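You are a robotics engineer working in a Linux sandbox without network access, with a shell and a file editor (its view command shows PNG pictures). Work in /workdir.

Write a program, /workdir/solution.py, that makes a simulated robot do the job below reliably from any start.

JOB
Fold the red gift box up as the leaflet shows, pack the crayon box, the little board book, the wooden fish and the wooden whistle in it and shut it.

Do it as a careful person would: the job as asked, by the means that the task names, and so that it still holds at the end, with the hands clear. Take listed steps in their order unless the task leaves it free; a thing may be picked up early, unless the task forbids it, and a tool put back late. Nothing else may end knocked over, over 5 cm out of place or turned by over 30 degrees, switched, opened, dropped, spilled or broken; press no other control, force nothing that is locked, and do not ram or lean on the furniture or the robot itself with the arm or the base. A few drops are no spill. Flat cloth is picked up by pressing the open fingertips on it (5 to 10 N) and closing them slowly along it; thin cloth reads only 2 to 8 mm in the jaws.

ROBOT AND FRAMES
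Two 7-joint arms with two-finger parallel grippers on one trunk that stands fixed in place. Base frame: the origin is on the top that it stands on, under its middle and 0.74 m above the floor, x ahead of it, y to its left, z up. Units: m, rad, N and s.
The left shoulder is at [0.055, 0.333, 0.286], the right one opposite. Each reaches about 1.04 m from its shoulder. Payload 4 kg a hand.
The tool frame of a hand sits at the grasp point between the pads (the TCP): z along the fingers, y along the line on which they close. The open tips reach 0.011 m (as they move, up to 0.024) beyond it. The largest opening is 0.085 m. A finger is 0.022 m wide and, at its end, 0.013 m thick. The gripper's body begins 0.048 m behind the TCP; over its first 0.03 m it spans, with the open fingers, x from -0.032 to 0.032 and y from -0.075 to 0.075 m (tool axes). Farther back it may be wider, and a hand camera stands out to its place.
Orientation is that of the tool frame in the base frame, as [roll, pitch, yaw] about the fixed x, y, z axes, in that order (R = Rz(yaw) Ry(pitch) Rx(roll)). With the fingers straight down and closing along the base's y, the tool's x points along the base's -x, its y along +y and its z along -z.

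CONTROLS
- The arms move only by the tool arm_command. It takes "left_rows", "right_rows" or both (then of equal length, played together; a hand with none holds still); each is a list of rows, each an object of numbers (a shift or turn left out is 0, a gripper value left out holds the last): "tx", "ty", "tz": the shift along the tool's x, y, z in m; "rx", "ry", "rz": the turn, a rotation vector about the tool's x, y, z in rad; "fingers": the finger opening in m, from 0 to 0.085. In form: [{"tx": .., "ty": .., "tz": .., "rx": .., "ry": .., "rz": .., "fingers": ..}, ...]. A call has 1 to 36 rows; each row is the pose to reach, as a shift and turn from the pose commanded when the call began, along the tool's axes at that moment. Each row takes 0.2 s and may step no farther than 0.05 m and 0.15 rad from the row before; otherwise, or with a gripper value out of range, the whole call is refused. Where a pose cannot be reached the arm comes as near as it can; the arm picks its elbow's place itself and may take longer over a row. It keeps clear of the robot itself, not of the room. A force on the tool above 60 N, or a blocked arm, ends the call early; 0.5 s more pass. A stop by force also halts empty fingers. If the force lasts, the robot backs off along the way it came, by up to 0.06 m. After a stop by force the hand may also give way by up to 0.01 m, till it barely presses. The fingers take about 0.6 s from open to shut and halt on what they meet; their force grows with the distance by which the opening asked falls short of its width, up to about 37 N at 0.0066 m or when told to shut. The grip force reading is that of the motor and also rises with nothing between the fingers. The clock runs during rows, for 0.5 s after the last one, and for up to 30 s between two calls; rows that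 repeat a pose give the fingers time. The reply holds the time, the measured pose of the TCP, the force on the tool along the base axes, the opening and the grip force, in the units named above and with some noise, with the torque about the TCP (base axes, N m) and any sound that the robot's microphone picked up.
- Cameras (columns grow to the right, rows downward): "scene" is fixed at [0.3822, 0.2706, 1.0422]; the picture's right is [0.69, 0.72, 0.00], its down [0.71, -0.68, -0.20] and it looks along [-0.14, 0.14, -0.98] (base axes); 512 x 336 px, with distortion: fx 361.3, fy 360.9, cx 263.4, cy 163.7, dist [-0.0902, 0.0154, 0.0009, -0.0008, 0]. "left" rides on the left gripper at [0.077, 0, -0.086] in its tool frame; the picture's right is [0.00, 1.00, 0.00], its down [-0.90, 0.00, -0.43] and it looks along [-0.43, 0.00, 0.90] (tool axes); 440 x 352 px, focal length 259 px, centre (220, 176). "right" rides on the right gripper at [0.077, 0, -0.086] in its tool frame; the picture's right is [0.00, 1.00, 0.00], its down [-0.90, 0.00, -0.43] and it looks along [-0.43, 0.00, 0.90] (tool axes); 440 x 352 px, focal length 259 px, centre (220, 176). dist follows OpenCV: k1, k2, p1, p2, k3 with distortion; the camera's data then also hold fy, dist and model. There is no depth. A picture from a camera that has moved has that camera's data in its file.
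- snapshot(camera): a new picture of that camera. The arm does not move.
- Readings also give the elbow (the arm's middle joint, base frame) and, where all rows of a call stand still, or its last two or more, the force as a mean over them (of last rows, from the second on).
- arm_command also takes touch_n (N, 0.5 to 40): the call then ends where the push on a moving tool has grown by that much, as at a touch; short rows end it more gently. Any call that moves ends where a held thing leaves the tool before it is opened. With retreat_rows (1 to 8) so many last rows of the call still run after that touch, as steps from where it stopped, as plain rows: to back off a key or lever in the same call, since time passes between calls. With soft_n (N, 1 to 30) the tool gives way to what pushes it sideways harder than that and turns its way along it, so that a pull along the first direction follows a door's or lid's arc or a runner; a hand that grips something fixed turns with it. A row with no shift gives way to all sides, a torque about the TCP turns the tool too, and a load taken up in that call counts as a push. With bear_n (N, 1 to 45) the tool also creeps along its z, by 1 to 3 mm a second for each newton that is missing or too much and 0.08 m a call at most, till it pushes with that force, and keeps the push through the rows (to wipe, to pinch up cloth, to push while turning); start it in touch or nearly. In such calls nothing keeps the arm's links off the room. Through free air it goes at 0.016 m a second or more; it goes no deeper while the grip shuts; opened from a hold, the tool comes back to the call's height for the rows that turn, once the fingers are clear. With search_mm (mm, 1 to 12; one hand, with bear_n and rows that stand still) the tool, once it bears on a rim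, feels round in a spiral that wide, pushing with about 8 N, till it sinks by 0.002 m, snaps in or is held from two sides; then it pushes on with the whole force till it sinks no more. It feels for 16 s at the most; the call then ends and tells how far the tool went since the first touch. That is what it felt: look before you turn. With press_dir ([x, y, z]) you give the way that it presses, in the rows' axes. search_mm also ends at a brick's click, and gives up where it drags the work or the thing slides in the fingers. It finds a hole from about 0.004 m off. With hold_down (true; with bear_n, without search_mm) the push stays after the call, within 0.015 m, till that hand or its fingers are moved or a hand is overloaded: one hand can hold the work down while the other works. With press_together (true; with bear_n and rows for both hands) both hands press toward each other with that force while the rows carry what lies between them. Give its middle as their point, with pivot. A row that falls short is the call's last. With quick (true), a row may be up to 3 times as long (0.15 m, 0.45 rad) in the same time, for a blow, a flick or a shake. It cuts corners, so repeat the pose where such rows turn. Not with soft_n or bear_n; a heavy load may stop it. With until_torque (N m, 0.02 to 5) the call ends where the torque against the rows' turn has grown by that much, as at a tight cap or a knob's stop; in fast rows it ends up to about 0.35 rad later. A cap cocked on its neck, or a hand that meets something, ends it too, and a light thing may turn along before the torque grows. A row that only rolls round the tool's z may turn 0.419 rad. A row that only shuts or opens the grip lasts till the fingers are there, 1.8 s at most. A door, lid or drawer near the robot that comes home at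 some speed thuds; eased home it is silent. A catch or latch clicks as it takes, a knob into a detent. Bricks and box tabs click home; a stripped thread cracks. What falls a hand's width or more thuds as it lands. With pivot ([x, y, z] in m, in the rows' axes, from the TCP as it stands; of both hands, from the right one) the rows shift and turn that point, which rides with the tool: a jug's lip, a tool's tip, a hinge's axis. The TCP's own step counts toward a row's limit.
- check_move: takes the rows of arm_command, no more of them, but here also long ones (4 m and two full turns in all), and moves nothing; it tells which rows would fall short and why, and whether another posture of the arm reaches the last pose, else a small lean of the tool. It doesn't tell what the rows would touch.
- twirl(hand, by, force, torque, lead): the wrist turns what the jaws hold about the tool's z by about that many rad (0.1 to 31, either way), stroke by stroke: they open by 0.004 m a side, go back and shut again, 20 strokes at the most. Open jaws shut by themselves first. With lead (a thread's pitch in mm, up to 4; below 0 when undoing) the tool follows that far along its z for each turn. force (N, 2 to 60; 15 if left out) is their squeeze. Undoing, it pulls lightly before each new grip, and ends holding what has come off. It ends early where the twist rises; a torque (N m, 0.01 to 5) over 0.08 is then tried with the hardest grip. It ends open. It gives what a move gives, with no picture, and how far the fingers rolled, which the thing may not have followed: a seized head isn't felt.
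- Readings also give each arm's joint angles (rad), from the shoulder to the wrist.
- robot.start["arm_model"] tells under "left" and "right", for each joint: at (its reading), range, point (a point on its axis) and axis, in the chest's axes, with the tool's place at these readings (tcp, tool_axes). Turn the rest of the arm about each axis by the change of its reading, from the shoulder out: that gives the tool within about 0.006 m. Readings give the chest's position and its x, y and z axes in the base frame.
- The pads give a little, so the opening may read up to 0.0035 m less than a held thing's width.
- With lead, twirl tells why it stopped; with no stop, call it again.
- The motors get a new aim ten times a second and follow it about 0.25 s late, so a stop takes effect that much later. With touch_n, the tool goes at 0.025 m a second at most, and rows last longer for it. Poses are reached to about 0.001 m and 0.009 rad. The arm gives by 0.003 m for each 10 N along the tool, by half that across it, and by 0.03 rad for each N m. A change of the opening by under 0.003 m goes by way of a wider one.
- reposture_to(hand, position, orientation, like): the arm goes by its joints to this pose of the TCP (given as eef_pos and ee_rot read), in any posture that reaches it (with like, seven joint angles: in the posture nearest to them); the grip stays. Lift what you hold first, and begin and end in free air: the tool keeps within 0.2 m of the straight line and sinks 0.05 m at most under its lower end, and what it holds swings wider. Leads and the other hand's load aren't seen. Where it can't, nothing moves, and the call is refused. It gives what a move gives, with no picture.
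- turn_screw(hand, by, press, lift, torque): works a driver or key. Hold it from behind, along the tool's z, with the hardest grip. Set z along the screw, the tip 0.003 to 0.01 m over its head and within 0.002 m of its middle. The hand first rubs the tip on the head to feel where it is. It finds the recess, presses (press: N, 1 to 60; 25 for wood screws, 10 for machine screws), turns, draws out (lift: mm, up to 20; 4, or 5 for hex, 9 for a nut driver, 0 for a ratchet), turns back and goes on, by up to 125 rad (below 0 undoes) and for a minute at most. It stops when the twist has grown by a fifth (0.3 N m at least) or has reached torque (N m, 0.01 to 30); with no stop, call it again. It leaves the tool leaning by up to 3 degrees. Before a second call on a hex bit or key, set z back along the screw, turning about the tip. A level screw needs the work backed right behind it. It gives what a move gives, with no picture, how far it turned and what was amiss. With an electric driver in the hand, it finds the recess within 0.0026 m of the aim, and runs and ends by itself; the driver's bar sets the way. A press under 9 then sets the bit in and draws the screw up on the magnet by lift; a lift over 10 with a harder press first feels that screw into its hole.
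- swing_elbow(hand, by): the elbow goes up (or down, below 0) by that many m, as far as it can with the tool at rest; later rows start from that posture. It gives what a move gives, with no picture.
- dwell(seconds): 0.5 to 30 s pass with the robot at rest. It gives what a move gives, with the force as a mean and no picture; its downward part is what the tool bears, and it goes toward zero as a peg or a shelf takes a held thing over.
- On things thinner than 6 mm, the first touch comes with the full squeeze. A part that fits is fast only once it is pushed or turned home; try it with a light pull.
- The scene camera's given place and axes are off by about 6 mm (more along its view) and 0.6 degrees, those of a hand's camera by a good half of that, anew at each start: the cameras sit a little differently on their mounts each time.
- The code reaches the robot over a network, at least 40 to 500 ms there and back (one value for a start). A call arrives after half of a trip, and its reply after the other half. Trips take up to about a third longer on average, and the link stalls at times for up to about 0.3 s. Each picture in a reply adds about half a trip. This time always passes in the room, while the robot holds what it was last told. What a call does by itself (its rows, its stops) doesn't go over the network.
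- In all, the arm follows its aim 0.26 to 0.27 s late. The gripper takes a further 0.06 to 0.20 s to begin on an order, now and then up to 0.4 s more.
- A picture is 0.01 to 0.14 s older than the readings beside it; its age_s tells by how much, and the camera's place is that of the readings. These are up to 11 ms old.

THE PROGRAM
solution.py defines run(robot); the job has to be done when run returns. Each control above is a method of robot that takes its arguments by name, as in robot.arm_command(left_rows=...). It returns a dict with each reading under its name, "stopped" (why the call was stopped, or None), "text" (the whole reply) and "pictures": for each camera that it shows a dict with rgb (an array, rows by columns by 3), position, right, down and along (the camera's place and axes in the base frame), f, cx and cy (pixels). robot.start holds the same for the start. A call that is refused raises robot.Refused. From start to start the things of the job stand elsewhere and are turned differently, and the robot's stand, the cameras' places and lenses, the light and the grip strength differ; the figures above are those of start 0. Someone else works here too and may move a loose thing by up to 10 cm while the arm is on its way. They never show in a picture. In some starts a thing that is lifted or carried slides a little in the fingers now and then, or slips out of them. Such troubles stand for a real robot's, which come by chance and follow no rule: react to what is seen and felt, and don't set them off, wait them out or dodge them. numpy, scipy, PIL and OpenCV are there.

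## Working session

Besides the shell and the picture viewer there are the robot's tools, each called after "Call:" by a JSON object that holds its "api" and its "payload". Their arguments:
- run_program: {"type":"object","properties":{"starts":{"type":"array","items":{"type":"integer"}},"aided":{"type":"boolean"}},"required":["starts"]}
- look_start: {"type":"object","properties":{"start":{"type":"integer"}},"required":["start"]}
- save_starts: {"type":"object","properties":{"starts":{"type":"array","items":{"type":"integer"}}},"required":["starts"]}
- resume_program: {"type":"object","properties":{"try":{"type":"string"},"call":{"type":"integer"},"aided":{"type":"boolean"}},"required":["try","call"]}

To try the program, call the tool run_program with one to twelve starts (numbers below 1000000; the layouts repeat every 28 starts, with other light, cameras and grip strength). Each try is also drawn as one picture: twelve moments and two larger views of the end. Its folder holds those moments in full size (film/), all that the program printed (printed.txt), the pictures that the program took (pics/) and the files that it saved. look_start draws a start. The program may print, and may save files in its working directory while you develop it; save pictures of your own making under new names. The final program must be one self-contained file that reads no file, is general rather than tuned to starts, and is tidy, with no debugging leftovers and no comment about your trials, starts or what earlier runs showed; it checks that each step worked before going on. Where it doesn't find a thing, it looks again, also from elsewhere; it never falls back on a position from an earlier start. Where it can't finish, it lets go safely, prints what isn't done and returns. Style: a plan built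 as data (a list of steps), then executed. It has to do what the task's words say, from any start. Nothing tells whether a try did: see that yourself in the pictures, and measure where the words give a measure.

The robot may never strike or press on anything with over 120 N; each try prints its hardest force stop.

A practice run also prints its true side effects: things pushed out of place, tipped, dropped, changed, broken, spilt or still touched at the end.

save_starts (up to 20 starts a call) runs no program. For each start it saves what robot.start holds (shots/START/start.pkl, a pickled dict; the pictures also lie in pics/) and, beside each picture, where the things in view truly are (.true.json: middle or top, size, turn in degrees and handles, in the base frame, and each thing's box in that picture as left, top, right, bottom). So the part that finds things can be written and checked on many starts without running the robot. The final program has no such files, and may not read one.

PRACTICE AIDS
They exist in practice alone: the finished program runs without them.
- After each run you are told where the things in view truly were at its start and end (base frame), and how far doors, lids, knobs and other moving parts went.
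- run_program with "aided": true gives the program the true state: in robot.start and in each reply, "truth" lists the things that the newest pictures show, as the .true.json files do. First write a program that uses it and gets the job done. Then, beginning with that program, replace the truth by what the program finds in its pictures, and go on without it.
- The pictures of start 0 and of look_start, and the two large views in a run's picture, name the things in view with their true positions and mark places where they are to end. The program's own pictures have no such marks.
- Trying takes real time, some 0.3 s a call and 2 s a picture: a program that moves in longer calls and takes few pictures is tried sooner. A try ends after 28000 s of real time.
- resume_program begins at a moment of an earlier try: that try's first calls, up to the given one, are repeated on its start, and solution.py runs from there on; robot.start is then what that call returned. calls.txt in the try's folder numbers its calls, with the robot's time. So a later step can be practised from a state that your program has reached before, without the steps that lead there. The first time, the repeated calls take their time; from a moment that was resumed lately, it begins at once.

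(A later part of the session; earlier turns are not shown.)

```bash
cd /workdir && cat parts/9a_job.py parts/9b_plan.py
```

```text
# ------------------------------------------------------------------------------------------------ the job
BOX_VIEWS = [view(0.04, lean, 0.39) for lean in (20, 8)]
TABLE_VIEWS = [view(0, lean, 0.43) for lean in (-12, 5)]
WELL_FITTED, TOY_SEEN, TOY_CLEAR = 0.75, 0.35, 0.48
BROKEN = 20  # a crease that rests at more than this needs no twist


def partly(before, after, part):
    """The angles of some creases part of the way from what they were."""
    return {name: before.get(name, 0) * (1 - part) + angle * part for name, angle in after.items()}


class Eyes:
    """What is known of the table and the things on it, and the looking that keeps it up to date."""

    def __init__(self, body):
        self.body = body
        self.room = Room(np.array([0.01 * X] + [arm.shoulder * (1, 1, 0) for arm in body.arm.values()]))
        self.planner = Planner(body.arm, self.room)
        self.lens = {hand: np.zeros(len(LENS_DOUBT)) for hand in HANDS}
        self.place, self.angles = None, {}
        self.toys, self.packed, self.last_seen = {}, {}, Place(0.3, 0, 0)
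        self.overview, self.ours = [], []

    def note(self):
        self.room.put(self.place.point(card_points(self.angles)), [toy_points(*toy) for toy in self.toys.items()])

    def rest(self, hand, avoid):
        """Take a hand up and away from some balls of the other arm, if there is a way."""
        for _, pose in self.planner.rests(hand, self.body.aim[hand], avoid):
            with suppress(Blocked):
                return self.body.travel(hand, pose, self.room)

    def make_room(self, hand, way):
        """Take the other hand out of the way of these poses, as far as it can go."""
        idle, arm = other(hand), self.body.arm[hand]
        balls = arm.along(*arrays(way + [self.body.aim[hand]]))[1]
        if gap(balls[:-1], self.body.balls(idle)).min() < 0.05:
            self.rest(idle, balls)

    def photograph(self, hand):
        posts = [post + z * Z for post in self.room.posts for z in np.arange(0.02, 0.4, 0.04)]
        fingers = np.concatenate([finger_ends(self.body.pose(hand), back) for back in (0.004, 0.014, 0.024)])
        balls = np.r_[posts, fingers, self.body.balls(other(hand)), self.body.balls(hand)[OUTER:]]
        radii = np.r_[np.full(len(posts), 0.046), np.full(len(fingers), 0.007), RADII, RADII[OUTER:]]
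        return Picture(self.body.picture(hand), self.lens[hand], balls, radii)

    def photograph_at(self, target, poses, hands=HANDS, dislike=np.zeros_like):
        for hand, pose in self.planner.viewpoints(target, poses, hands, dislike):
            with suppress(Blocked):
                self.make_room(hand, [shifted(pose, ahead * pose.R @ SIGHT) for ahead in (0, 0.1, 0.2)])
                self.body.travel(hand, opened(pose, self.body.aim[hand].opening), self.room)
                return self.photograph(hand)
        raise Blocked("no hand can look there")

    def look_round(self):
        """Lift the hands where they are and turn their cameras all round."""
        for hand in HANDS:
            p, R, _ = self.body.aim[hand]
            self.body.move(hand, [Pose(vec(p[0], p[1], max(p[2], 0.34)), R, OPEN)])
            self.body.raise_elbow(hand)
        for hand in HANDS:
            start = self.body.aim[hand]
            roll = np.degrees(self.body.arm[hand].chart(start)[2])
            for goal in np.linspace(130, -130, 5) * (1 if roll > 0 else -1):
                with suppress(Blocked):
                    self.body.move(hand, [start._replace(R=turn(Z, goal - roll) @ start.R)])
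                self.overview.append(self.photograph(hand))

    def sweep(self, near):
        """Pictures of one part of the table after another, the nearest to a point first."""
        spots = grid((-0.1, -0.9), (0.6, 0.91), 0.3).reshape(-1, 3)
        for spot in [near] + sorted(spots[self.room.inside(spots) > -0.05], key=lambda spot: norm(spot - near)):
            with suppress(Blocked):
                yield self.photograph_at(spot, TABLE_VIEWS)

    def spot_card(self, pictures):
        """Seek the card about the largest patch of red that the pictures agree on."""
        red, views = share(pictures, self.room.points, [picture.card for picture in pictures])
        patches, _ = ndimage.label((red > 0.5) & (self.room.inside(self.room.points) > -0.15))
        sizes = np.bincount(patches.ravel(), minlength=2)[1:]
        if sizes.max() < 100:
            return None
        middle = self.room.points[patches == 1 + sizes.argmax()].mean(0)
        place, _, quality = fit_card(pictures, search_card(pictures, middle, 0.12, self.angles), self.angles, {})
        return place if quality > 0.4 else None

    def seek_card(self, near):
        pictures = []
        for picture in self.sweep(near):
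            pictures.append(picture)
            place = self.spot_card(pictures)
            if place:
                return place
        raise Failed("the box was not found")

    def in_box(self, points):
        return (np.abs(self.place.local(points)[..., :2]) < (0.09, 0.055)).all(-1)

    def spot_toy(self, pictures, name, near, radius, least=TOY_CLEAR):
        """Seek a toy on the table within some distance of a point: roughly at first, then closely."""
        masks = [picture.gay for picture in pictures], [picture.coloured(TOYS[name].hues) for picture in pictures]
        card = cKDTree(self.place.point(card_points(self.angles, rims=False)))
        for cell, turn_step in ((0.004, 15), (0.001, 3)):
            points = grid(near - radius - 0.05, near + radius + 0.05, cell)
            handicap = (self.room.inside(points) < 0.012) + 0.2 * norm(points - near) + (norm(points - near) > radius)
            handicap += self.in_box(points) | (card.query(points, distance_upper_bound=0.02)[0] < 0.014)
            place, score = search_toy(pictures, *masks, name, points, handicap, turn_step)
            near, radius = place.p, 0.012
        return place if score > least else None

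    def map_others(self):
        self.ours += [toy_points(*toy) for toy in self.toys.items()]
        self.room.find_others(self.overview, np.concatenate(self.ours))
        self.note()

    def survey(self):
        """Find the table, the card, the toys and what else is there, and learn how the cameras sit."""
        self.look_round()
        self.room.outline_table(self.overview)
        self.place = self.spot_card(self.overview) or self.seek_card(0.3 * X)
        self.place = fit_card(self.overview, self.place, {}, {}, list(self.lens.values()))[0]
        self.ours = [self.place.point(card_points({}))]
        toys = {name: self.spot_toy(self.overview, name, self.place.p, 0.75, TOY_SEEN) for name in TOYS}
        self.toys = {name: place for name, place in toys.items() if place}
        self.map_others()
        near = []
        for hand in HANDS * 2:
            sides = [np.degrees(np.arctan2(*-picture.axes[1::-1, 1])) for picture in near[-2:-1]]
            with suppress(Blocked):
                near.append(self.photograph_at(self.place.p, BOX_VIEWS + TABLE_VIEWS, [hand], lambda a: sum(cos(a - side) for side in sides)))
        self.overview += near
        self.place, _, quality = fit_card(self.overview, self.place, {}, {}, list(self.lens.values()))
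        if quality < WELL_FITTED:
            raise Failed("the card does not look as expected")
        self.map_others()

    def box_pictures(self, side):
        """Two pictures of the box, from a side (an angle in its frame) and from the opposite one, if the arms allow."""
        yaw = self.place.numbers[2] + side
        first = self.photograph_at(self.place.p, BOX_VIEWS, HANDS, lambda a: 0.6 * sin(a - yaw) ** 2)
        side = np.degrees(np.arctan2(*(first.position - self.place.p)[1::-1]))
        return [first, self.photograph_at(self.place.p, BOX_VIEWS, HANDS, lambda a: 0.3 * sin(a - yaw) ** 2 + 1.5 * (1 + cos(a - side)))]

    def look(self, guesses=({},), side=0):
        """Find the box anew. Gives the angles measured under that guess at its creases which suits the pictures best."""
        for attempt in range(3):
            pictures, fits = self.box_pictures(side), []
            for guess in guesses:
                angles = {**self.angles, **guess}
                doubts = {name: 15 if name in guess else 5 if name in angles else 1 for name in CREASES}
                fit = fit_card(pictures, self.place, angles, doubts)
                if max([fit[2]] + [found[3] for found in fits]) < WELL_FITTED:
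                    refit = fit_card(pictures, search_card(pictures, self.place.p, 0.14, angles), angles, doubts)
                    fit = max(fit, refit, key=lambda found: found[2])
                fits.append((mismatch(pictures, *fit[:2]), *fit))
            _, place, angles, quality = min(fits, key=lambda found: found[0])
            rivals = [{**angles, **{name: found[2][name] for name in guess}} for found, guess in zip(fits, guesses)]
            angles = min(rivals, key=lambda rival: mismatch(pictures, place, rival) + 150 * (rival is not rivals[0]))
            moved, self.place = norm(place.p - self.place.p), place if quality > 0.4 else self.seek_card(self.place.p)
            self.note()
            if quality > WELL_FITTED and moved < 0.06:
                return angles
        raise Failed("the box does not look as expected")

    def check_box(self, hand):
        """A picture from where a hand is has to agree with the box's place."""
        place, _, quality = fit_card([self.photograph(hand)], self.place, self.angles, dict.fromkeys(self.angles, 5), (), 0.002)
        if quality < 0.5 or norm(place.p - self.place.p) > 0.008 or abs(wrap(place.numbers[2] - self.place.numbers[2])) > 2.5:
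            raise Failed("the box is not where it was")

    def obstacles(self, name):
        """The points of the box and of the toys on the table but one."""
        return cKDTree(np.concatenate([self.place.point(card_points(self.angles))]
                                      + [toy_points(*toy) for toy in self.toys.items() if toy[0] != name]))

    def forget(self, name):
        self.last_seen = self.toys.pop(name, self.last_seen)
        self.note()

    def find_toy(self, name):
        """Look for a toy where it was last seen, then all over the table."""
        self.forget(name)
        for picture in self.sweep(self.last_seen.p):
            place = self.spot_toy([picture], name, picture.position * (1, 1, 0), 0.4)
            if place:
                self.toys[name] = place
                return self.map_others()
        raise Failed(f"the {name} was not found")

    def toy_from(self, hand, name):
        """Find a toy anew, from where a hand is if it can be seen from there. Gives whether it could."""
        place = self.spot_toy([self.photograph(hand)], name, self.toys[name].p, 0.03)
        if place is None:
            self.find_toy(name)
            return False
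        self.toys[name] = place
        self.note()
        return True

    def toy_in_box(self, name):
        """Whether a toy is seen in the box: beside the packed ones, where glare may pale it, or on top of them."""
        self.look()
        box = self.place
        floor = grid(box.p - 0.13, box.p + 0.13, 0.001, THICK)
        taken = cKDTree(np.concatenate([[X], *(toy_points(*toy) for toy in self.packed.items())])[:, :2])
        crowded = taken.query(box.local(floor)[..., :2], distance_upper_bound=0.02)[0] < TOYS[name].width / 2 - 0.003
        for side in (-90, -20, -160):
            picture = self.photograph_at(box.p, TABLE_VIEWS, HANDS, lambda a: 0.3 * (1 - cos(a - box.numbers[2] - side)))
            colour = picture.coloured(TOYS[name].hues)
            patch = morph(colour, cv2.MORPH_CLOSE, 5)
            searches = [(~picture.red, colour | (picture.saturation < 0.3), floor, crowded), (patch, patch, floor + TOY_HEIGHT * Z, 0)]
            for mask, own, points, handicap in searches:
                place, score = search_toy([picture], [mask], [own], name, points, 1.0 * ~self.in_box(points) + handicap, 3)
                if score > TOY_CLEAR:
                    self.packed[name] = Place(*box.local(place.p)[:2], place.numbers[2] - box.numbers[2])
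                    return True
        return False


class Job:
    """The steps of the job. Each looks whether it has worked, and raises Failed if not."""

    def __init__(self, robot):
        self.body = Body(robot)
        self.eyes = Eyes(self.body)
        self.room, self.planner = self.eyes.room, self.eyes.planner
        self.holder, self.unfolded, self.shunned, self.jammed = None, {}, [], False

    def survey(self, step, again):
        self.eyes.survey()

    def approach(self, hand, way, carrying=False):
        self.eyes.make_room(hand, way)
        self.body.travel(hand, way[0], self.room, carrying)

    def nip(self, hand):
        if not 0.001 < self.body.grip(hand, 0.0) < 0.007:
            raise Failed("the card is not between the fingers")

    def lower(self, hand, pose):
        if self.body.feel(hand, pose):
            raise Failed("the fingers met something on their way down")

    def take_hold(self, hand, hold):
        above, pose = self.eyes.place.way(hold.way)
        self.holder = hand
        self.body.travel(hand, above, self.room)
        if hold.verb == "stop":
            return self.body.move(hand, [pose], 0.01)
        self.eyes.check_box(hand)
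        if hold.verb == "press":
            return self.body.press(hand, pose, hold.amount)
        self.body.move(hand, [drawn_back(pose, 0.05)])
        self.lower(hand, pose)
        self.nip(hand)
        if hold.amount:
            self.body.move(hand, [opened(raised(pose, -hold.amount), 0.0)])

    def leave_hold(self, hand, hold):
        above, pose = self.eyes.place.way(hold.way)
        if hold.verb == "pinch":
            self.body.move(hand, [opened(pose, 0.0)])
            self.body.grip(hand, pose.opening)
        self.body.move(hand, [above])

    def slide(self, hand, hold, places):
        """Take the box by its front wall and slide it through some places."""
        way = [place.pose(opened(raised(hold.way[1], 0.0003), 0.0)) for place in places]
        self.eyes.make_room(hand, self.eyes.place.way(hold.way) + way)
        self.take_hold(hand, hold)
        try:
            self.body.move(hand, way, 0.02, carrying=True)
        finally:
            self.eyes.place = places[int(np.argmin([self.body.miss(hand, pose) for pose in way]))]
            self.eyes.note()
        self.leave_hold(hand, hold)

    def drag(self, hand, hold, places):
        """Press on the flat card and draw it toward some places. It follows by two thirds of the fingers' travel."""
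        by = 1.5 * (places[:4][-1].p - self.eyes.place.p)
        way = [shifted(pose, -by / 6) for pose in self.eyes.place.way(hold.way)]
        self.approach(hand, way + [shifted(way[1], by)])
        self.body.drag(hand, way[1], by, 10)
        self.eyes.place = places[:4][-1]

    def clear_way(self, states, rate):
        """Plan as if no toys lay on the table, and set aside those that the box would meet. Gives the step's cost then."""
        eyes = self.eyes
        self.room.put(eyes.place.point(card_points(eyes.angles)), [])
        cost, legs = self.planner.destination(eyes.place, eyes.angles, states, rate)
        eyes.note()
        if legs is None:
            raise Failed("no place for the box suits the arms")
        places = [eyes.place] + [place for leg in legs for place in leg[2]]
        track = cKDTree(np.concatenate([place.point(card_points(eyes.angles)) for place in places]))
        in_the_way = [name for name, toy in eyes.toys.items() if track.query(toy_points(name, toy))[0].min() < 0.04]
        while in_the_way:
            name = min(in_the_way, key=self.awkwardness)
            in_the_way.remove(name)
            try:
                self.carry(name, lambda takings: self.planner.setting_aside(name, takings, eyes.obstacles(name), track), self.put_on_table)
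            finally:
                self.let_go()
                eyes.find_toy(name)
        return cost

    def bring_box(self, states, rate):
        """Bring the box to where a step suits the arms. Gives the way of doing the step there."""
        hoped = 0.0
        for attempt in range(10):
            here = self.eyes.place.numbers[None]
            cost, choices = rate(here)
            if cost[0] + self.planner.lying(here, states)[0] < hoped + 0.2:
                return choices[0]
            hoped, legs = self.planner.destination(self.eyes.place, self.eyes.angles, states, rate)
            if legs == []:
                return choices[0]
            if legs is None:
                hoped = self.clear_way(states, rate)
            elif legs[0][1].verb == "press":
                self.drag(*legs[0])
            else:
                for leg in legs:
                    self.slide(*leg)
            self.eyes.look()
        raise Failed("the box could not be brought to a place that suits the arms")

    def dip(self, hand, way):
        """Reach down past the table's edge and go on along a way."""
        touch = self.body.feel(hand, way[0])
        if touch:
            self.room.widen(finger_ends(touch).mean(0))
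            raise Failed("the fingers met something at the table's edge")
        self.body.move(hand, way[1:], 0.01)

    def make(self, move, folding):
        """One move of a stroke."""
        body, hand, place = self.body, folding.worker, self.eyes.place
        way = place.way(move.way)
        if move.verb == "go":
            body.move(hand, way, move.amount)
        if move.verb == "stay":
            body.wait(move.amount)
        if move.verb == "nip":
            self.nip(hand)
        if move.verb == "lower":
            self.lower(hand, way[0])
        if move.verb == "dip":
            self.dip(hand, way)
        if move.verb == "prise":
            beyond = body.push(hand, *way[:2], move.amount)
            body.move(hand, [shifted(pose, beyond) for pose in way[2:]], 0.02)
        if move.verb == "seat":
            self.jammed = norm(body.force(hand)) > move.amount
        if move.verb == "click":
            for pose in way:
                if not body.clicked:
                    body.move(hand, [pose], move.amount)
        if move.verb == "hold":
            self.take_hold(other(hand), folding.hold)

    def perform(self, folding, resting):
        worker, holder, place = folding.worker, other(folding.worker), self.eyes.place
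        held_late = includes(folding.strokes[0], HOLD)
        if not held_late:
            self.eyes.make_room(holder, place.way(folding.hold.way))
            self.take_hold(holder, folding.hold)
        for stroke in folding.strokes:
            way = place.way(poses_of(stroke))
            if held_late:
                self.eyes.make_room(worker, way)
            self.body.travel(worker, way[0], self.room)
            for move in stroke:
                self.make(move, folding)
        self.eyes.angles.update(resting)
        self.eyes.note()
        self.eyes.make_room(holder, place.way(folding.hold.way))
        self.leave_hold(holder, folding.hold)

    def folded_right(self, step, before, after):
        """Look whether the creases of a fold rest where they should."""
        guesses = [partly(before, after, part) for part in (1, 0.5, 0)]
        guesses += [{**after, name: before.get(name, 0)} for name in step.furthest if len(step.furthest) > 1]
        angles = self.eyes.look(guesses, step.seen_from)
        done = all(abs(angles[name] - angle) < step.tolerance for name, angle in step.resting.items())
        self.eyes.angles.update(after if done else {name: angles[name] for name in after})
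        self.eyes.note()
        return done and not self.jammed and (self.body.clicked or not step.clicks)

    def fold(self, step, again):
        def rate(places):
            costs, choices = self.planner.folding(places, step.methods)
            return costs + sum(2.0 * alike(places, place) for place in self.shunned), choices

        if not again:
            self.unfolded, self.shunned, self.body.clicked = dict(self.eyes.angles), [], False
        before, after = self.unfolded, {**step.resting, **step.besides}
        if again and self.folded_right(step, before, after):
            return
        states = [{**before, **partly(before, step.furthest, part)} for part in (0, 0.1, 0.3, 0.6, 1)]
        folding = self.bring_box(states, rate)
        if all(self.eyes.angles.get(name, 0) > BROKEN for name in step.furthest):
            folding = folding._replace(strokes=[stroke for stroke in folding.strokes if not includes(stroke, NIP)])
        try:
            self.perform(folding, after)
        except Failed:
            self.shunned.append(self.eyes.place.numbers)
            raise
        if not self.folded_right(step, before, after):
            raise Failed("the card did not " + ("lock" if step.clicks else "stay folded"))

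    def takings(self, name):
        return self.planner.taking(self.eyes.toys[name].numbers[None], name, self.eyes.obstacles(name))

    def awkwardness(self, name):
        return min(cost[0] for cost in self.takings(name).values())

    def free_toy(self, name):
        """While a toy lies where no hand takes it up well, draw it away by its top, as long as it follows."""
        for attempt in range(8):
            toy, awkward = self.eyes.toys[name], self.awkwardness(name)
            if awkward < 0.5:
                break
            cost, hand, way, by = self.planner.drawing(toy, name, self.eyes.obstacles(name))
            if awkward < min(NEVER, cost / 2) or cost > NEVER / 2:
                break
            self.approach(hand, way + [shifted(way[1], by)])
            self.body.drag(hand, way[1], by, 5)
            self.eyes.toys[name] = Place(*toy.numbers + by / 2)
            self.eyes.find_toy(name)
            if awkward < NEVER and norm(self.eyes.toys[name].p - toy.p) < norm(by) / 4:
                break
        if self.awkwardness(name) > NEVER:
            raise Failed(f"the {name} lies out of the hands' reach")

    def aim_at_toy(self, name, choose):
        """Bring a hand over a toy, till its picture agrees with the aim. choose gives the best way of carrying it, and its cost."""
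        hand = None
        for attempt in range(5):
            cost, choice = choose(self.takings(name))
            if cost > NEVER:
                break
            way = self.eyes.toys[name].way(grasp_way(choice.grasp))
            if hand == choice.hand and self.body.miss(hand, way[0]) < 0.025:
                return choice
            self.approach(choice.hand, way)
            hand = choice.hand if self.eyes.toy_from(choice.hand, name) else None
        raise Failed(f"the {name} is not where it can be taken up")

    def holds(self, hand, name):
        return -0.008 < self.body.opening(hand) - TOYS[name].width < 0.005

    def put_down(self, hand, name, way, early=1.0):
        """Feel down a way with a toy and let go, unless the toy meets something too early. Gives whether it was let go."""
        above, pose = (opened(pose, 0.0) for pose in way)
        self.body.move(hand, [above], carrying=True)
        if not self.holds(hand, name):
            raise Failed(f"the {name} slipped out of the fingers")
        touch = self.body.feel(hand, pose)
        if touch and touch.p[2] > pose.p[2] + early and self.holds(hand, name):
            self.body.move(hand, [above], carrying=True)
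            return False
        self.body.grip(hand, TOYS[name].width + 0.006)
        self.body.move(hand, [opened(above, TOYS[name].width + 0.006)], 0.015)
        return True

    def put_on_table(self, hand, name, way):
        self.approach(hand, [opened(pose, 0.0) for pose in way], carrying=True)
        self.eyes.last_seen = Place(*way[1].p[:2], 0)
        self.put_down(hand, name, [way[0], raised(way[1], -0.002)])

    def put_in_box(self, hand, name, way):
        box = self.eyes.place
        self.approach(hand, box.way([opened(pose, 0.0) for pose in way]), carrying=True)
        self.eyes.check_box(hand)
        for shift in slot_shifts(name, self.eyes.packed):
            if self.put_down(hand, name, box.way([shifted(way[0], shift * (1, 1, 0) + 0.01 * Z), shifted(way[1], shift)]), 0.0035):
                return
        raise Failed(f"the {name} met something on its way into the box")

    def carry(self, name, choose, put):
        """Take a toy up and put it somewhere. If that fails while it is still held, put it back."""
        hand, grasp, way = self.aim_at_toy(name, choose)
        above, pose = self.eyes.toys[name].way(grasp_way(grasp))
        self.body.move(hand, [above, drawn_back(pose, 0.03)])
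        self.lower(hand, pose)
        self.body.grip(hand, 0.0)
        if not self.holds(hand, name):
            raise Failed(f"the {name} is not between the fingers")
        self.eyes.forget(name)
        try:
            self.body.move(hand, [opened(above, 0.0)], 0.02, carrying=True)
            put(hand, name, way)
        except Failed:
            if self.holds(hand, name):
                self.put_on_table(hand, name, [above, pose])
            raise

    def pack(self, step, again):
        def choose(takings):
            costs, choices = self.planner.packing(self.eyes.place.numbers[None], takings)
            return costs[0], choices[0]

        name = step.toy
        if again and name not in self.eyes.toys and self.eyes.toy_in_box(name):
            return
        self.eyes.find_toy(name)
        self.free_toy(name)
        takings = self.takings(name)
        self.bring_box([self.eyes.angles], lambda places: self.planner.packing(places, takings))
        self.carry(name, choose, self.put_in_box)
        if not self.eyes.toy_in_box(name):
            raise Failed(f"the {name} is not seen in the box")

    def withdraw(self, hand):
        """Open the fingers a little and draw them back out of the work. Gives whether that could be done."""
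        pose = self.body.pose(hand)
        try:
            if pose.p[2] < 0.24:
                self.body.grip(hand, min(pose.opening + 0.02, OPEN))
                self.body.move(hand, [drawn_back(self.body.aim[hand], 0.1)], 0.015)
        except Failed as trouble:
            print(f"Letting go: {trouble}")
            return False
        return True

    def let_go(self):
        """Withdraw both hands, the holding one last unless it is in the other's way."""
        for hand in [hand for hand in sorted(HANDS, key=lambda hand: hand == self.holder) if not self.withdraw(hand)]:
            self.withdraw(hand)

    def stand_back(self):
        """Take the hands up and away from each other, for a fresh start."""
        for hand in HANDS:
            try:
                self.eyes.rest(hand, self.body.balls(other(hand)))
            except Failed as trouble:
                print(f"Standing back: {trouble}")


# ------------------------------------------------------------------------------------------------ the plan
Step = namedtuple("Step", "name action toy methods furthest resting besides tolerance seen_from clicks", defaults=[None] * 8)
SIDE_NAMES = {1: "right", -1: "left"}
ATTEMPTS = 4


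def fold(name, methods, furthest, resting, besides=(), tolerance=20, seen_from=0, clicks=False):
    """A fold: the ways of doing it, how far its creases are bent, the angles at which they and others then rest."""
    return Step(name, Job.fold, None, methods, furthest, resting, dict(besides), tolerance, seen_from, clicks)


def both(crease, angle):
    return {(crease, side): angle for side in SIDES}


PLAN = [
    Step("find the things", Job.survey),
    fold("raise the front wall", [front_wall(u) for u in (0.035, -0.035, 0.07, -0.07)], {"front": 150}, {"front": 86}, both("front ear", -10)),
    fold("raise the back wall", [back_wall(side) for side in SIDES], {"back": 150}, {"back": 84}, both("back ear", -16)),
    *[fold(f"fold the {SIDE_NAMES[side]} ears in", [ears(side)], {("front ear", side): 90, ("back ear", side): 90},
           {("front ear", side): 89, ("back ear", side): 89}, tolerance=30, seen_from=90) for side in SIDES],
    *[fold(f"roll the {SIDE_NAMES[side]} wall over its ears and lock it", [side_wall(side, side == SIDES[0])], {("outer", side): 90},
           {("outer", side): 90, ("top", side): 82, ("inner", side): 98}, {"front": 90, "back": 88}, clicks=True) for side in SIDES],
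    *[Step(f"pack the {name}", Job.pack, name) for name in TOYS],
    *[fold(f"fold the lid's {SIDE_NAMES[side]} wing", [wing(side)], {("wing", side): 90}, {("wing", side): 93}) for side in SIDES],
    fold("fold the tuck flap", [tuck_flap(side) for side in SIDES], {"tuck": 110}, {"tuck": 68}),
    fold("shut the lid", [lid()], {"lid": 90}, {"lid": 91, "tuck": 89}, tolerance=15),
]


def carry_out(job, step):
    for attempt in range(ATTEMPTS):
        try:
            step.action(job, step, attempt > 0)
            return True
        except Failed as trouble:
            print(f"Could not {step.name}: {trouble}")
            job.let_go()
            if attempt:
                job.stand_back()
    return False


def run(robot):
    job = Job(robot)
    for number, step in enumerate(PLAN):
        if not carry_out(job, step):
            print("Not done: " + "; ".join(step.name for step in PLAN[number:]))
            return
    print("The box is folded, packed and shut.")
```

```bash
cd /workdir && cat parts/8_planner.py kinmock.py offline.py
```

```text
# ------------------------------------------------------------------------------------------------ planning
NEVER = 100.0  # the cost of what cannot be done
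POST_RADIUS = 0.055
CAMERA, SIGHT = vec(0.077, 0, -0.086), vec(-sin(16.5), 0, cos(16.5))  # the line of sight passes well above the fingers
SLIDE_GRIPS = [(hand, pinch_hold(u, camera)) for hand in HANDS for u in (0.035, -0.035) for camera in SIDES]
DRAG_GRIPS = [(hand, press_hold(0 * Z, heading(a), heading(a), lean, None)) for hand in HANDS for a in range(0, 360, 60) for lean in (0, 25)]
Folding = namedtuple("Folding", "worker hold strokes")
Packing = namedtuple("Packing", "hand grasp way")


def penalty(value, least, wanted):
    """Nothing from the value wanted up, 1 at the least that will do, and more than NEVER below that."""
    lack = np.maximum(wanted - value, 0) / (wanted - least)
    return NEVER * (lack > 1) + np.minimum(lack, 3) ** 2


def bit_by_bit(rate, places):
    """A rating of many places, worked out for a part of them at a time. Each part begins with the first place."""
    return np.concatenate([rate(np.r_[places[:1], part])[1:] for part in np.array_split(places, 1 + len(places) // 1000)])


def amid(obstacles, balls):
    """The cost of how near an arm, but for its fingers, comes to some points and to the table."""
    distance = np.minimum(obstacles.query(balls[:, :, 3:], distance_upper_bound=0.1)[0], balls[:, :, 3:, 2])
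    return penalty((distance - RADII[3:]).min((1, 2)), -0.003, 0.02)


def view(height, lean, distance):
    """The pose that shows a point at some height over a frame's middle, from the frame's +x side."""
    R = tool(X, X, lean)
    return Pose(height * Z - R @ (distance * SIGHT + CAMERA), R, OPEN)


def best_first(options):
    """Those of some options, each led by its cost, that can be done."""
    return [option[1:] for option in sorted(options, key=lambda option: option[0]) if option[0] < NEVER]


def alike(places, place):
    return (norm(places[:, :2] - place[:2]) < 0.04) & (np.abs(wrap(places[:, 2] - place[2])) < 15)


def all_round(point, step=15):
    return np.array([(point[0], point[1], yaw) for yaw in range(-180, 180, step)])


class Planner:
    """Rates ways for the arms and places for the box. Places come as arrays (n, 3) of x, y and yaw."""

    def __init__(self, arm, room):
        self.arm, self.room = arm, room

    def effort(self, hand, places, way):
        """How ill a way suits an arm at each place of the way's frame, and the arm's balls along it."""
        P, R = way_at_places(places, thinned(way, 0.03, 0.25))
        slack, balls = self.arm[hand].along(P, R)
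        free = np.minimum(self.arm[hand].from_trunk(balls), self.room.from_others(balls) - RADII)
        return penalty(slack.min(1), 0.08, 0.5) + penalty(free.min((1, 2)), 0.004, 0.04), balls

    def work(self, hand, places, way):
        """The same for a way at the box, where the fingers should keep off the toys on the table."""
        cost, balls = self.effort(hand, places, way)
        return cost + 3 * (1 - self.room.from_toys(balls[:, :, :3]).min((1, 2)) / 0.06) ** 2, balls

    def lying(self, places, states):
        """How ill the card lies at each place while its creases go through some states. The first place will do."""
        def judged(value, least, wanted):
            return penalty(value, min(least, value[0] - 0.002) if len(states) == 1 else least, wanted)

        local = np.concatenate([card_points(angles)[::2] for angles in states])
        points, first = at_places(places, local), len(local) // len(states)
        weight = at_places(places, np.array([card_points(angles, rims=False).mean(0) for angles in states] + [0 * Z]))
        standing = np.concatenate([points[:, local[:, 2] > 0.008, :2], points[:, :1, :2] + 9], 1)
        from_posts = np.min([norm(standing - post[:2]).min(1) for post in self.room.posts], 0) - POST_RADIUS
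        overhang = np.maximum(-self.room.inside(points[:, :first]), 0).max(1)
        return (judged(self.room.inside(weight).min(1), 0.035, 0.09) + judged(from_posts, 0.0, 0.03) + 2 * overhang
                + judged(self.room.from_others(points).min(1), 0.008, 0.04)
                + judged(self.room.from_toys(np.maximum(points[:, :first], (-9, -9, TOY_HEIGHT))).min(1), 0.012, 0.05))

    def folding(self, places, methods):
        """At each place, the cost of the best way of doing a fold, and that way."""
        best, choices = np.full(len(places), np.inf), [None] * len(places)
        for method in methods:
            for worker in HANDS:
                strokes = [[self.stroke(worker, places, stroke) for stroke in variants] for variants in method.strokes]
                for hold in method.holds:
                    cost, holding = self.work(other(worker), places, hold.way)
                    cost += penalty(self.room.inside(at_places(places, hold.way[-1].p[None]))[:, 0], 0.0, 0.04)
                    picks = []
                    for variants in strokes:
                        costs = np.array([cost + alone for alone, _ in variants])
                        for together, (_, balls) in zip(costs, variants):
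                            fit = together < np.minimum(best, NEVER)
                            together[fit] += penalty(gap(balls[fit], holding[fit, -1:], RADII + STRAY).min((1, 2)), 0.011, 0.03)
                        cost = costs.min(0)
                        picks.append(costs.argmin(0))
                    for k in np.flatnonzero(cost < best):
                        best[k] = cost[k]
                        choices[k] = Folding(worker, hold, [variants[pick[k]] for variants, pick in zip(method.strokes, picks)])
        return best, choices

    def stroke(self, hand, places, stroke):
        """The cost of a stroke, and the arm's balls along that part of it during which the other hand holds."""
        cost, balls = self.work(hand, places, poses_of(stroke))
        for k, move in enumerate(stroke):
            if move.verb == "lower":
                from_edge = self.room.inside(at_places(places, finger_ends(move.way[-1]))).max(1) + 0.01
                cost += 1.0 + penalty(np.abs(from_edge), 0.02, 0.035)
            if move.verb == "dip":
                cost += penalty(-self.room.inside(at_places(places, finger_ends(move.way[-1]))).max(1), 0.012, 0.035)
            if move.verb == "hold":
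                balls = self.effort(hand, places, stroke[k - 1].way[-1:] + poses_of(stroke[k:]))[1]
        return cost, balls

    def taking(self, places, name, obstacles):
        """For each hand and grasp, the cost of taking up a toy at each of some places, amid obstacles."""
        costs = {}
        for grasp in grasps(name):
            way = grasp_way(grasp)
            p, R, opening = way[1]
            fingers = np.array([p + R @ vec(x, side * (opening / 2 + 0.005), reach(opening) - 0.006) for x in (-0.006, 0.006) for side in SIDES])
            for hand in HANDS:
                cost, balls = self.effort(hand, places, way)
                cost += penalty(obstacles.query(at_places(places, fingers))[0].min(1), 0.007, 0.02)
                costs[hand, grasp] = cost + amid(obstacles, balls)
        return costs

    def drawing(self, toy, name, obstacles):
        """The best way to draw a toy by its top to where it is easily taken up: the cost, hand, way and shift."""
        shifts = np.array([[length * heading(a) for length in np.arange(0, 0.31, 0.03)] for a in range(0, 360, 20)])
        places = (toy.numbers + shifts).reshape(-1, 3)
        points = at_places(places, rim(TOYS[name].outline, 0.015)[0] + 0.008 * Z)
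        from_posts = norm(points[:, :, None] - self.room.posts).min((1, 2)) - POST_RADIUS
        track = sum(penalty(value, min(least, value[0] - 0.004), wanted) for value, least, wanted in (
            (self.room.inside(points).min(1), 0.02, 0.05), (from_posts, 0, 0.02), (self.room.from_others(points).min(1), 0.01, 0.04),
            (obstacles.query(points)[0].min(1), 0.004, 0.025)))
        ending = np.min(list(self.taking(places, name, obstacles).values()), 0).reshape(shifts.shape[:2]) + norm(shifts)
        options = []
        for a, camera, lean, outward in product(range(0, 360, 30), SIDES, (10, 25, 40, 52), (0, 1)):
            way = on_toy(name, heading(a), camera, lean, outward)
            for hand in HANDS:
                cost, balls = self.effort(hand, places, way)
                cost += track + amid(obstacles, balls) + 0.3 * outward
                cost = (np.maximum.accumulate(cost.reshape(ending.shape), 1) * 0.5 + 2 * ending)[:, 1:]
                options.append((cost.min(), hand, toy.way(way), shifts[:, 1:].reshape(-1, 3)[cost.argmin()]))
        return min(options, key=lambda option: option[0])

    def packing(self, places, takings):
        """At each place of the box, the cost of the best way of putting a toy in, and that way."""
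        best, choices = np.full(len(places), np.inf), [None] * len(places)
        for (hand, grasp), taking in takings.items():
            for way in slot_ways(grasp):
                cost = taking + self.effort(hand, places, way)[0]
                for k in np.flatnonzero(cost < best):
                    best[k], choices[k] = cost[k], Packing(hand, grasp, way)
        return best, choices

    def setting_aside(self, name, takings, obstacles, track):
        """The cost of the best way of moving a toy to a bare part of the table away from a track, and that way."""
        spots = self.room.points[::3, ::3].reshape(-1, 3)
        from_track = track.query(spots)[0]
        free = np.minimum.reduce([self.room.inside(spots) - 0.015, self.room.from_others(spots), obstacles.query(spots)[0], from_track - 0.02])
        cramped = penalty(free, 0.055, 0.085) + penalty(from_track, 0, 0.3) + NEVER * (norm(spots) > 0.9)
        roomy = np.argsort(cramped)[:80]
        places = np.concatenate([all_round(spot, 30) for spot in spots[roomy]])
        options = []
        for (hand, grasp), cost in self.taking(places, name, obstacles).items():
            cost += takings[hand, grasp] + np.repeat(cramped[roomy], 12)
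            options.append((cost.min(), Packing(hand, grasp, Place(*places[cost.argmin()]).way(grasp_way(grasp)))))
        return min(options, key=lambda option: option[0])

    def viewpoints(self, target, poses, hands, dislike):
        """The hands and poses from which a point on the table is best seen. dislike rates the sides seen from."""
        options, places = [], all_round(target)
        for pose in poses:
            sight = at_places(places, np.linspace(0, 1, 8)[:, None] * (pose.p + pose.R @ CAMERA))
            hidden = np.maximum(0.18 - norm(sight[:, :, None, :2] - self.room.posts[:, :2]).min((1, 2)), 0) / 0.09
            for hand in hands:
                cost = self.effort(hand, places, [pose])[0] + hidden ** 2 + dislike(places[:, 2])
                options.append((cost.min(), hand, Place(*places[cost.argmin()]).pose(pose)))
        return best_first(options)

    def rests(self, hand, now, avoid):
        """Poses high over the table, near the present one, in which an arm keeps away from the other's balls."""
        places, options = all_round(self.arm[hand].shoulder), []
        poses = [Pose(vec(far, 0, 0.34), tool(X), now.opening) for far in (0.24, 0.32, 0.42, 0.52)]
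        barriers = np.cumsum(self.effort(hand, places, poses[:1])[0] > NEVER)
        beyond = barriers != barriers[np.argmin(np.abs(places[:, 2] - np.degrees(self.arm[hand].chart(now)[4])))]
        for pose in poses:
            cost, balls = self.effort(hand, places, [pose])
            cost += np.interp(gap(balls, avoid).min((1, 2)), [-0.2, 0.0, 0.02, 0.08], [6, 3.5, 0.65, 0])
            cost += 0.3 * norm(balls[:, 0, 0] - now.p) + 0.5 * (1 - cos(places[:, 2])) + 1.5 * beyond
            options += [(cost[k], hand, Place(*places[k]).pose(pose)) for k in np.argsort(cost)[:2]]
        return best_first(options)

    def destination(self, place, angles, states, rate):
        """Where the box is best brought for a step: the cost of the step there, and the legs of the way, if there is one.

        Each leg is a hand, its hold and places. The box is slid by its front wall; flat card is dragged and not turned.
        """
        x, y, yaw = place.numbers
        grips, turns = (SLIDE_GRIPS, np.arange(0, 360, 10)) if angles.get("front", 0) > 60 else (DRAG_GRIPS, vec(0))
        xs, ys = (at + 0.025 * np.arange(np.floor((low - at) / 0.025), (high - at) / 0.025 + 1)
                  for at, low, high in ((x, min(x, 0.1), max(x, 0.55)), (y, min(y, -0.5), max(y, 0.6))))
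        lattice = np.stack(np.meshgrid(xs, ys, yaw + turns, indexing="ij"), -1)
        order = np.argsort(norm(lattice - place.numbers).ravel())
        order = order[(self.room.inside(lattice.reshape(-1, 3)[order] * (1, 1, 0)) > 0.03) | (order == order[0])]
        lying = bit_by_bit(lambda part: self.lying(part, [angles]), lattice.reshape(-1, 3)[order])
        order, lying = order[lying < NEVER], lying[lying < NEVER]
        places, count = lattice.reshape(-1, 3)[order], len(order)
        graph = self.slide_graph(grips, np.unravel_index(order, lattice.shape[:3]), lattice.shape[:3], places, lying)
        costs, before = dijkstra(graph, indices=0, return_predecessors=True)
        bound = costs[:count] + lying
        best, goal = NEVER, None
        for part in np.array_split(np.argsort(bound), 1 + count // 250):
            part = part[bound[part] < best]
            if len(part):
                total = costs[part] + self.lying(places[part], states)
                part, total = part[total < best], total[total < best]
            if len(part):
                total += rate(places[part])[0]
                best, goal = min((best, goal), (total.min(), part[total.argmin()]), key=lambda pair: pair[0])
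        if goal is None:
            return NEVER, None
        legs, best = [], best - costs[goal]
        while goal != 0:
            if goal < count:
                legs.insert(0, (*grips[before[goal] // count - 1], []))
            else:
                legs[0][2].insert(0, Place(*places[goal % count]))
            goal = before[goal]
        return best, legs

    def slide_graph(self, grips, cells, shape, places, lying):
        """Nodes for the box at each place: free, and then in each of the grips. Edges for gripping and for sliding."""
        count = len(places)
        number = np.full(np.add(shape, (1, 1, 0)), -1)
        number[cells] = np.arange(count)
        edges = []
        for layer, (hand, hold) in enumerate(grips, 1):
            cost = bit_by_bit(lambda part: self.work(hand, part, hold.way)[0], places) + lying
            here = np.flatnonzero(cost < NEVER)
            edges += [(here, here + layer * count, (0.15 if hold.verb == "pinch" else 0.3) + 0.1 * cost[here]),
                      (here + layer * count, here, np.full(len(here), 1e-6))]
            for step in np.indices((3, 3, 3)).reshape(3, -1).T - 1:
                there = number[cells[0][here] + step[0], cells[1][here] + step[1], (cells[2][here] + step[2]) % shape[2]]
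                free = (there >= 0) & (cost[there] < NEVER) & step.any() & (abs(step[2]) < shape[2])
                edges.append((here[free] + layer * count, there[free] + layer * count, 0.012 * norm(step) * (1 + 3 * cost[there[free]])))
        tails, heads, lengths = (np.concatenate(column) for column in zip(*edges))
        return csr_matrix((lengths, (tails, heads)), shape=((len(grips) + 1) * count,) * 2)


from t6 import *
class B(Body):
    def __init__(s,arm,aim): s.arm=arm; s.aim=dict(aim); s.dice=np.random.default_rng(0); s.clicked=False
    def balls(s,h): return s.arm[h].along(*arrays([s.aim[h]]))[1][0]
    def pose(s,h): return s.aim[h]
    def raise_elbow(s,h): pass
    def move(s,h,way,*a,**k): s.aim[h]=way[-1]
    def travel(s,h,goal,room,carrying=False):
        t=time.time()
        try: Body.travel(s,h,goal,room,carrying); ok='ok'
        except Failed: ok='FAIL'; raise
        finally:
            bl=s.arm[h].along(*arrays([goal]))[1][0]
            if s.verbose: print('   travel',h,goal.p,'j0 %.0f'%np.degrees(s.arm[h].chart(goal)[4]),ok,'trunk %.3f(%d) gap %.3f room %.3f'%(s.arm[h].from_trunk(bl).min(),s.arm[h].from_trunk(bl).argmin(),gap(bl,s.balls(other(h))).min(),room.clearance(bl).min()),'%.1fs'%(time.time()-t))
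    verbose=True
def mockjob(run,k,layout):
    d,rd,aim=load_state(run,k); s=load(layout); arm={h:Arm(s,h) for h in HANDS}
    job=Job.__new__(Job); job.body=B(arm,aim); job.eyes=e=Eyes(job.body); e.__dict__.update(d); e.room.__dict__.update(rd); job.room,job.planner=e.room,e.planner
    e.photograph=lambda h: None
    return job
from gift import *
from util import *
import time
np.set_printoptions(precision=3,suppress=True,linewidth=200)
NAMES={'crayon box':'crayon box','board book':'little board book','wooden fish':'wooden fish','wooden whistle':'wooden whistle'}
def true_place(T):
    b=T['red gift box']; P=Place(*b['centre'][:2],b['yaw'])
    for n,w in T.items():
        sg=1 if 'front' in n else -1 if ('back' in n or 'lid' in n or 'tuck' in n or 'wing' in n) else 0
        if sg and n.startswith('red gift box '): return Place(*b['centre'][:2],b['yaw']+180) if sg*P.local(vec(*w['centre']))[1]>0 else P
    return P
def world(i):
    s=load(i); T=truth(i); arm={h:Arm(s,h) for h in HANDS}
    posts=np.array([[0.01,0,0]]+[a.shoulder*(1,1,0) for a in arm.values()])
    d=dict(s['pictures']['scene']); K=np.array([[d['f'],0,d['cx']],[0,d['fy'],d['cy']],[0,0,1]]); d['rgb']=cv2.undistort(d['rgb'],K,np.array(d['dist']))
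    P=[Picture(x,np.zeros(7),[],[]) for x in (d,s['pictures']['left'],s['pictures']['right'])]
    room=Room(posts); room.outline_table(P); room.apart+=1
    if 'gift box leaflet' in T:
        t=T['gift box leaflet']; l=Place(*t['centre'][:2],t['yaw']).local(room.points)
        room.apart=norm(np.maximum(np.abs(l[...,:2])-np.array(t['size'][:2])/2,0))
    toys={n:Place(*T[m]['centre'][:2],T[m]['yaw']) for n,m in NAMES.items() if m in T}
    place=true_place(T); room.put(place.point(card_points({})),[toy_points(n,p) for n,p in toys.items()])
    return s,arm,room,place,toys
def states(angles,step): return [{**angles,**{k:angles.get(k,0)+(v-angles.get(k,0))*t for k,v in step.furthest.items()}} for t in (0,.1,.3,.6,1)]
if __name__=='__main__':
  for i in range(28):
    s,arm,room,place,toys=world(i); pl=Planner(arm,room); t=time.time()
    c,ch=pl.folding(place.numbers[None],PLAN[1].methods); ly=pl.lying(place.numbers[None],states({},PLAN[1]))
    m=[m for m in PLAN[1].methods if any(h is ch[0].hold for h in m.holds)][0]; k=[h is ch[0].hold for h in m.holds].index(True); v=[x is ch[0].strokes[0] for x in m.strokes[0]].index(True)
    print(i,place.numbers,'inside %.2f'%room.inside(place.p),'cost',c,ly,ch[0].worker,'u %.3f'%ch[0].strokes[0][0].way[0].p[0],'az',k//6*30,'cam',k//3%2,'lean',k%3*15,'stroke',v,'%.1fs'%(time.time()-t))
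```

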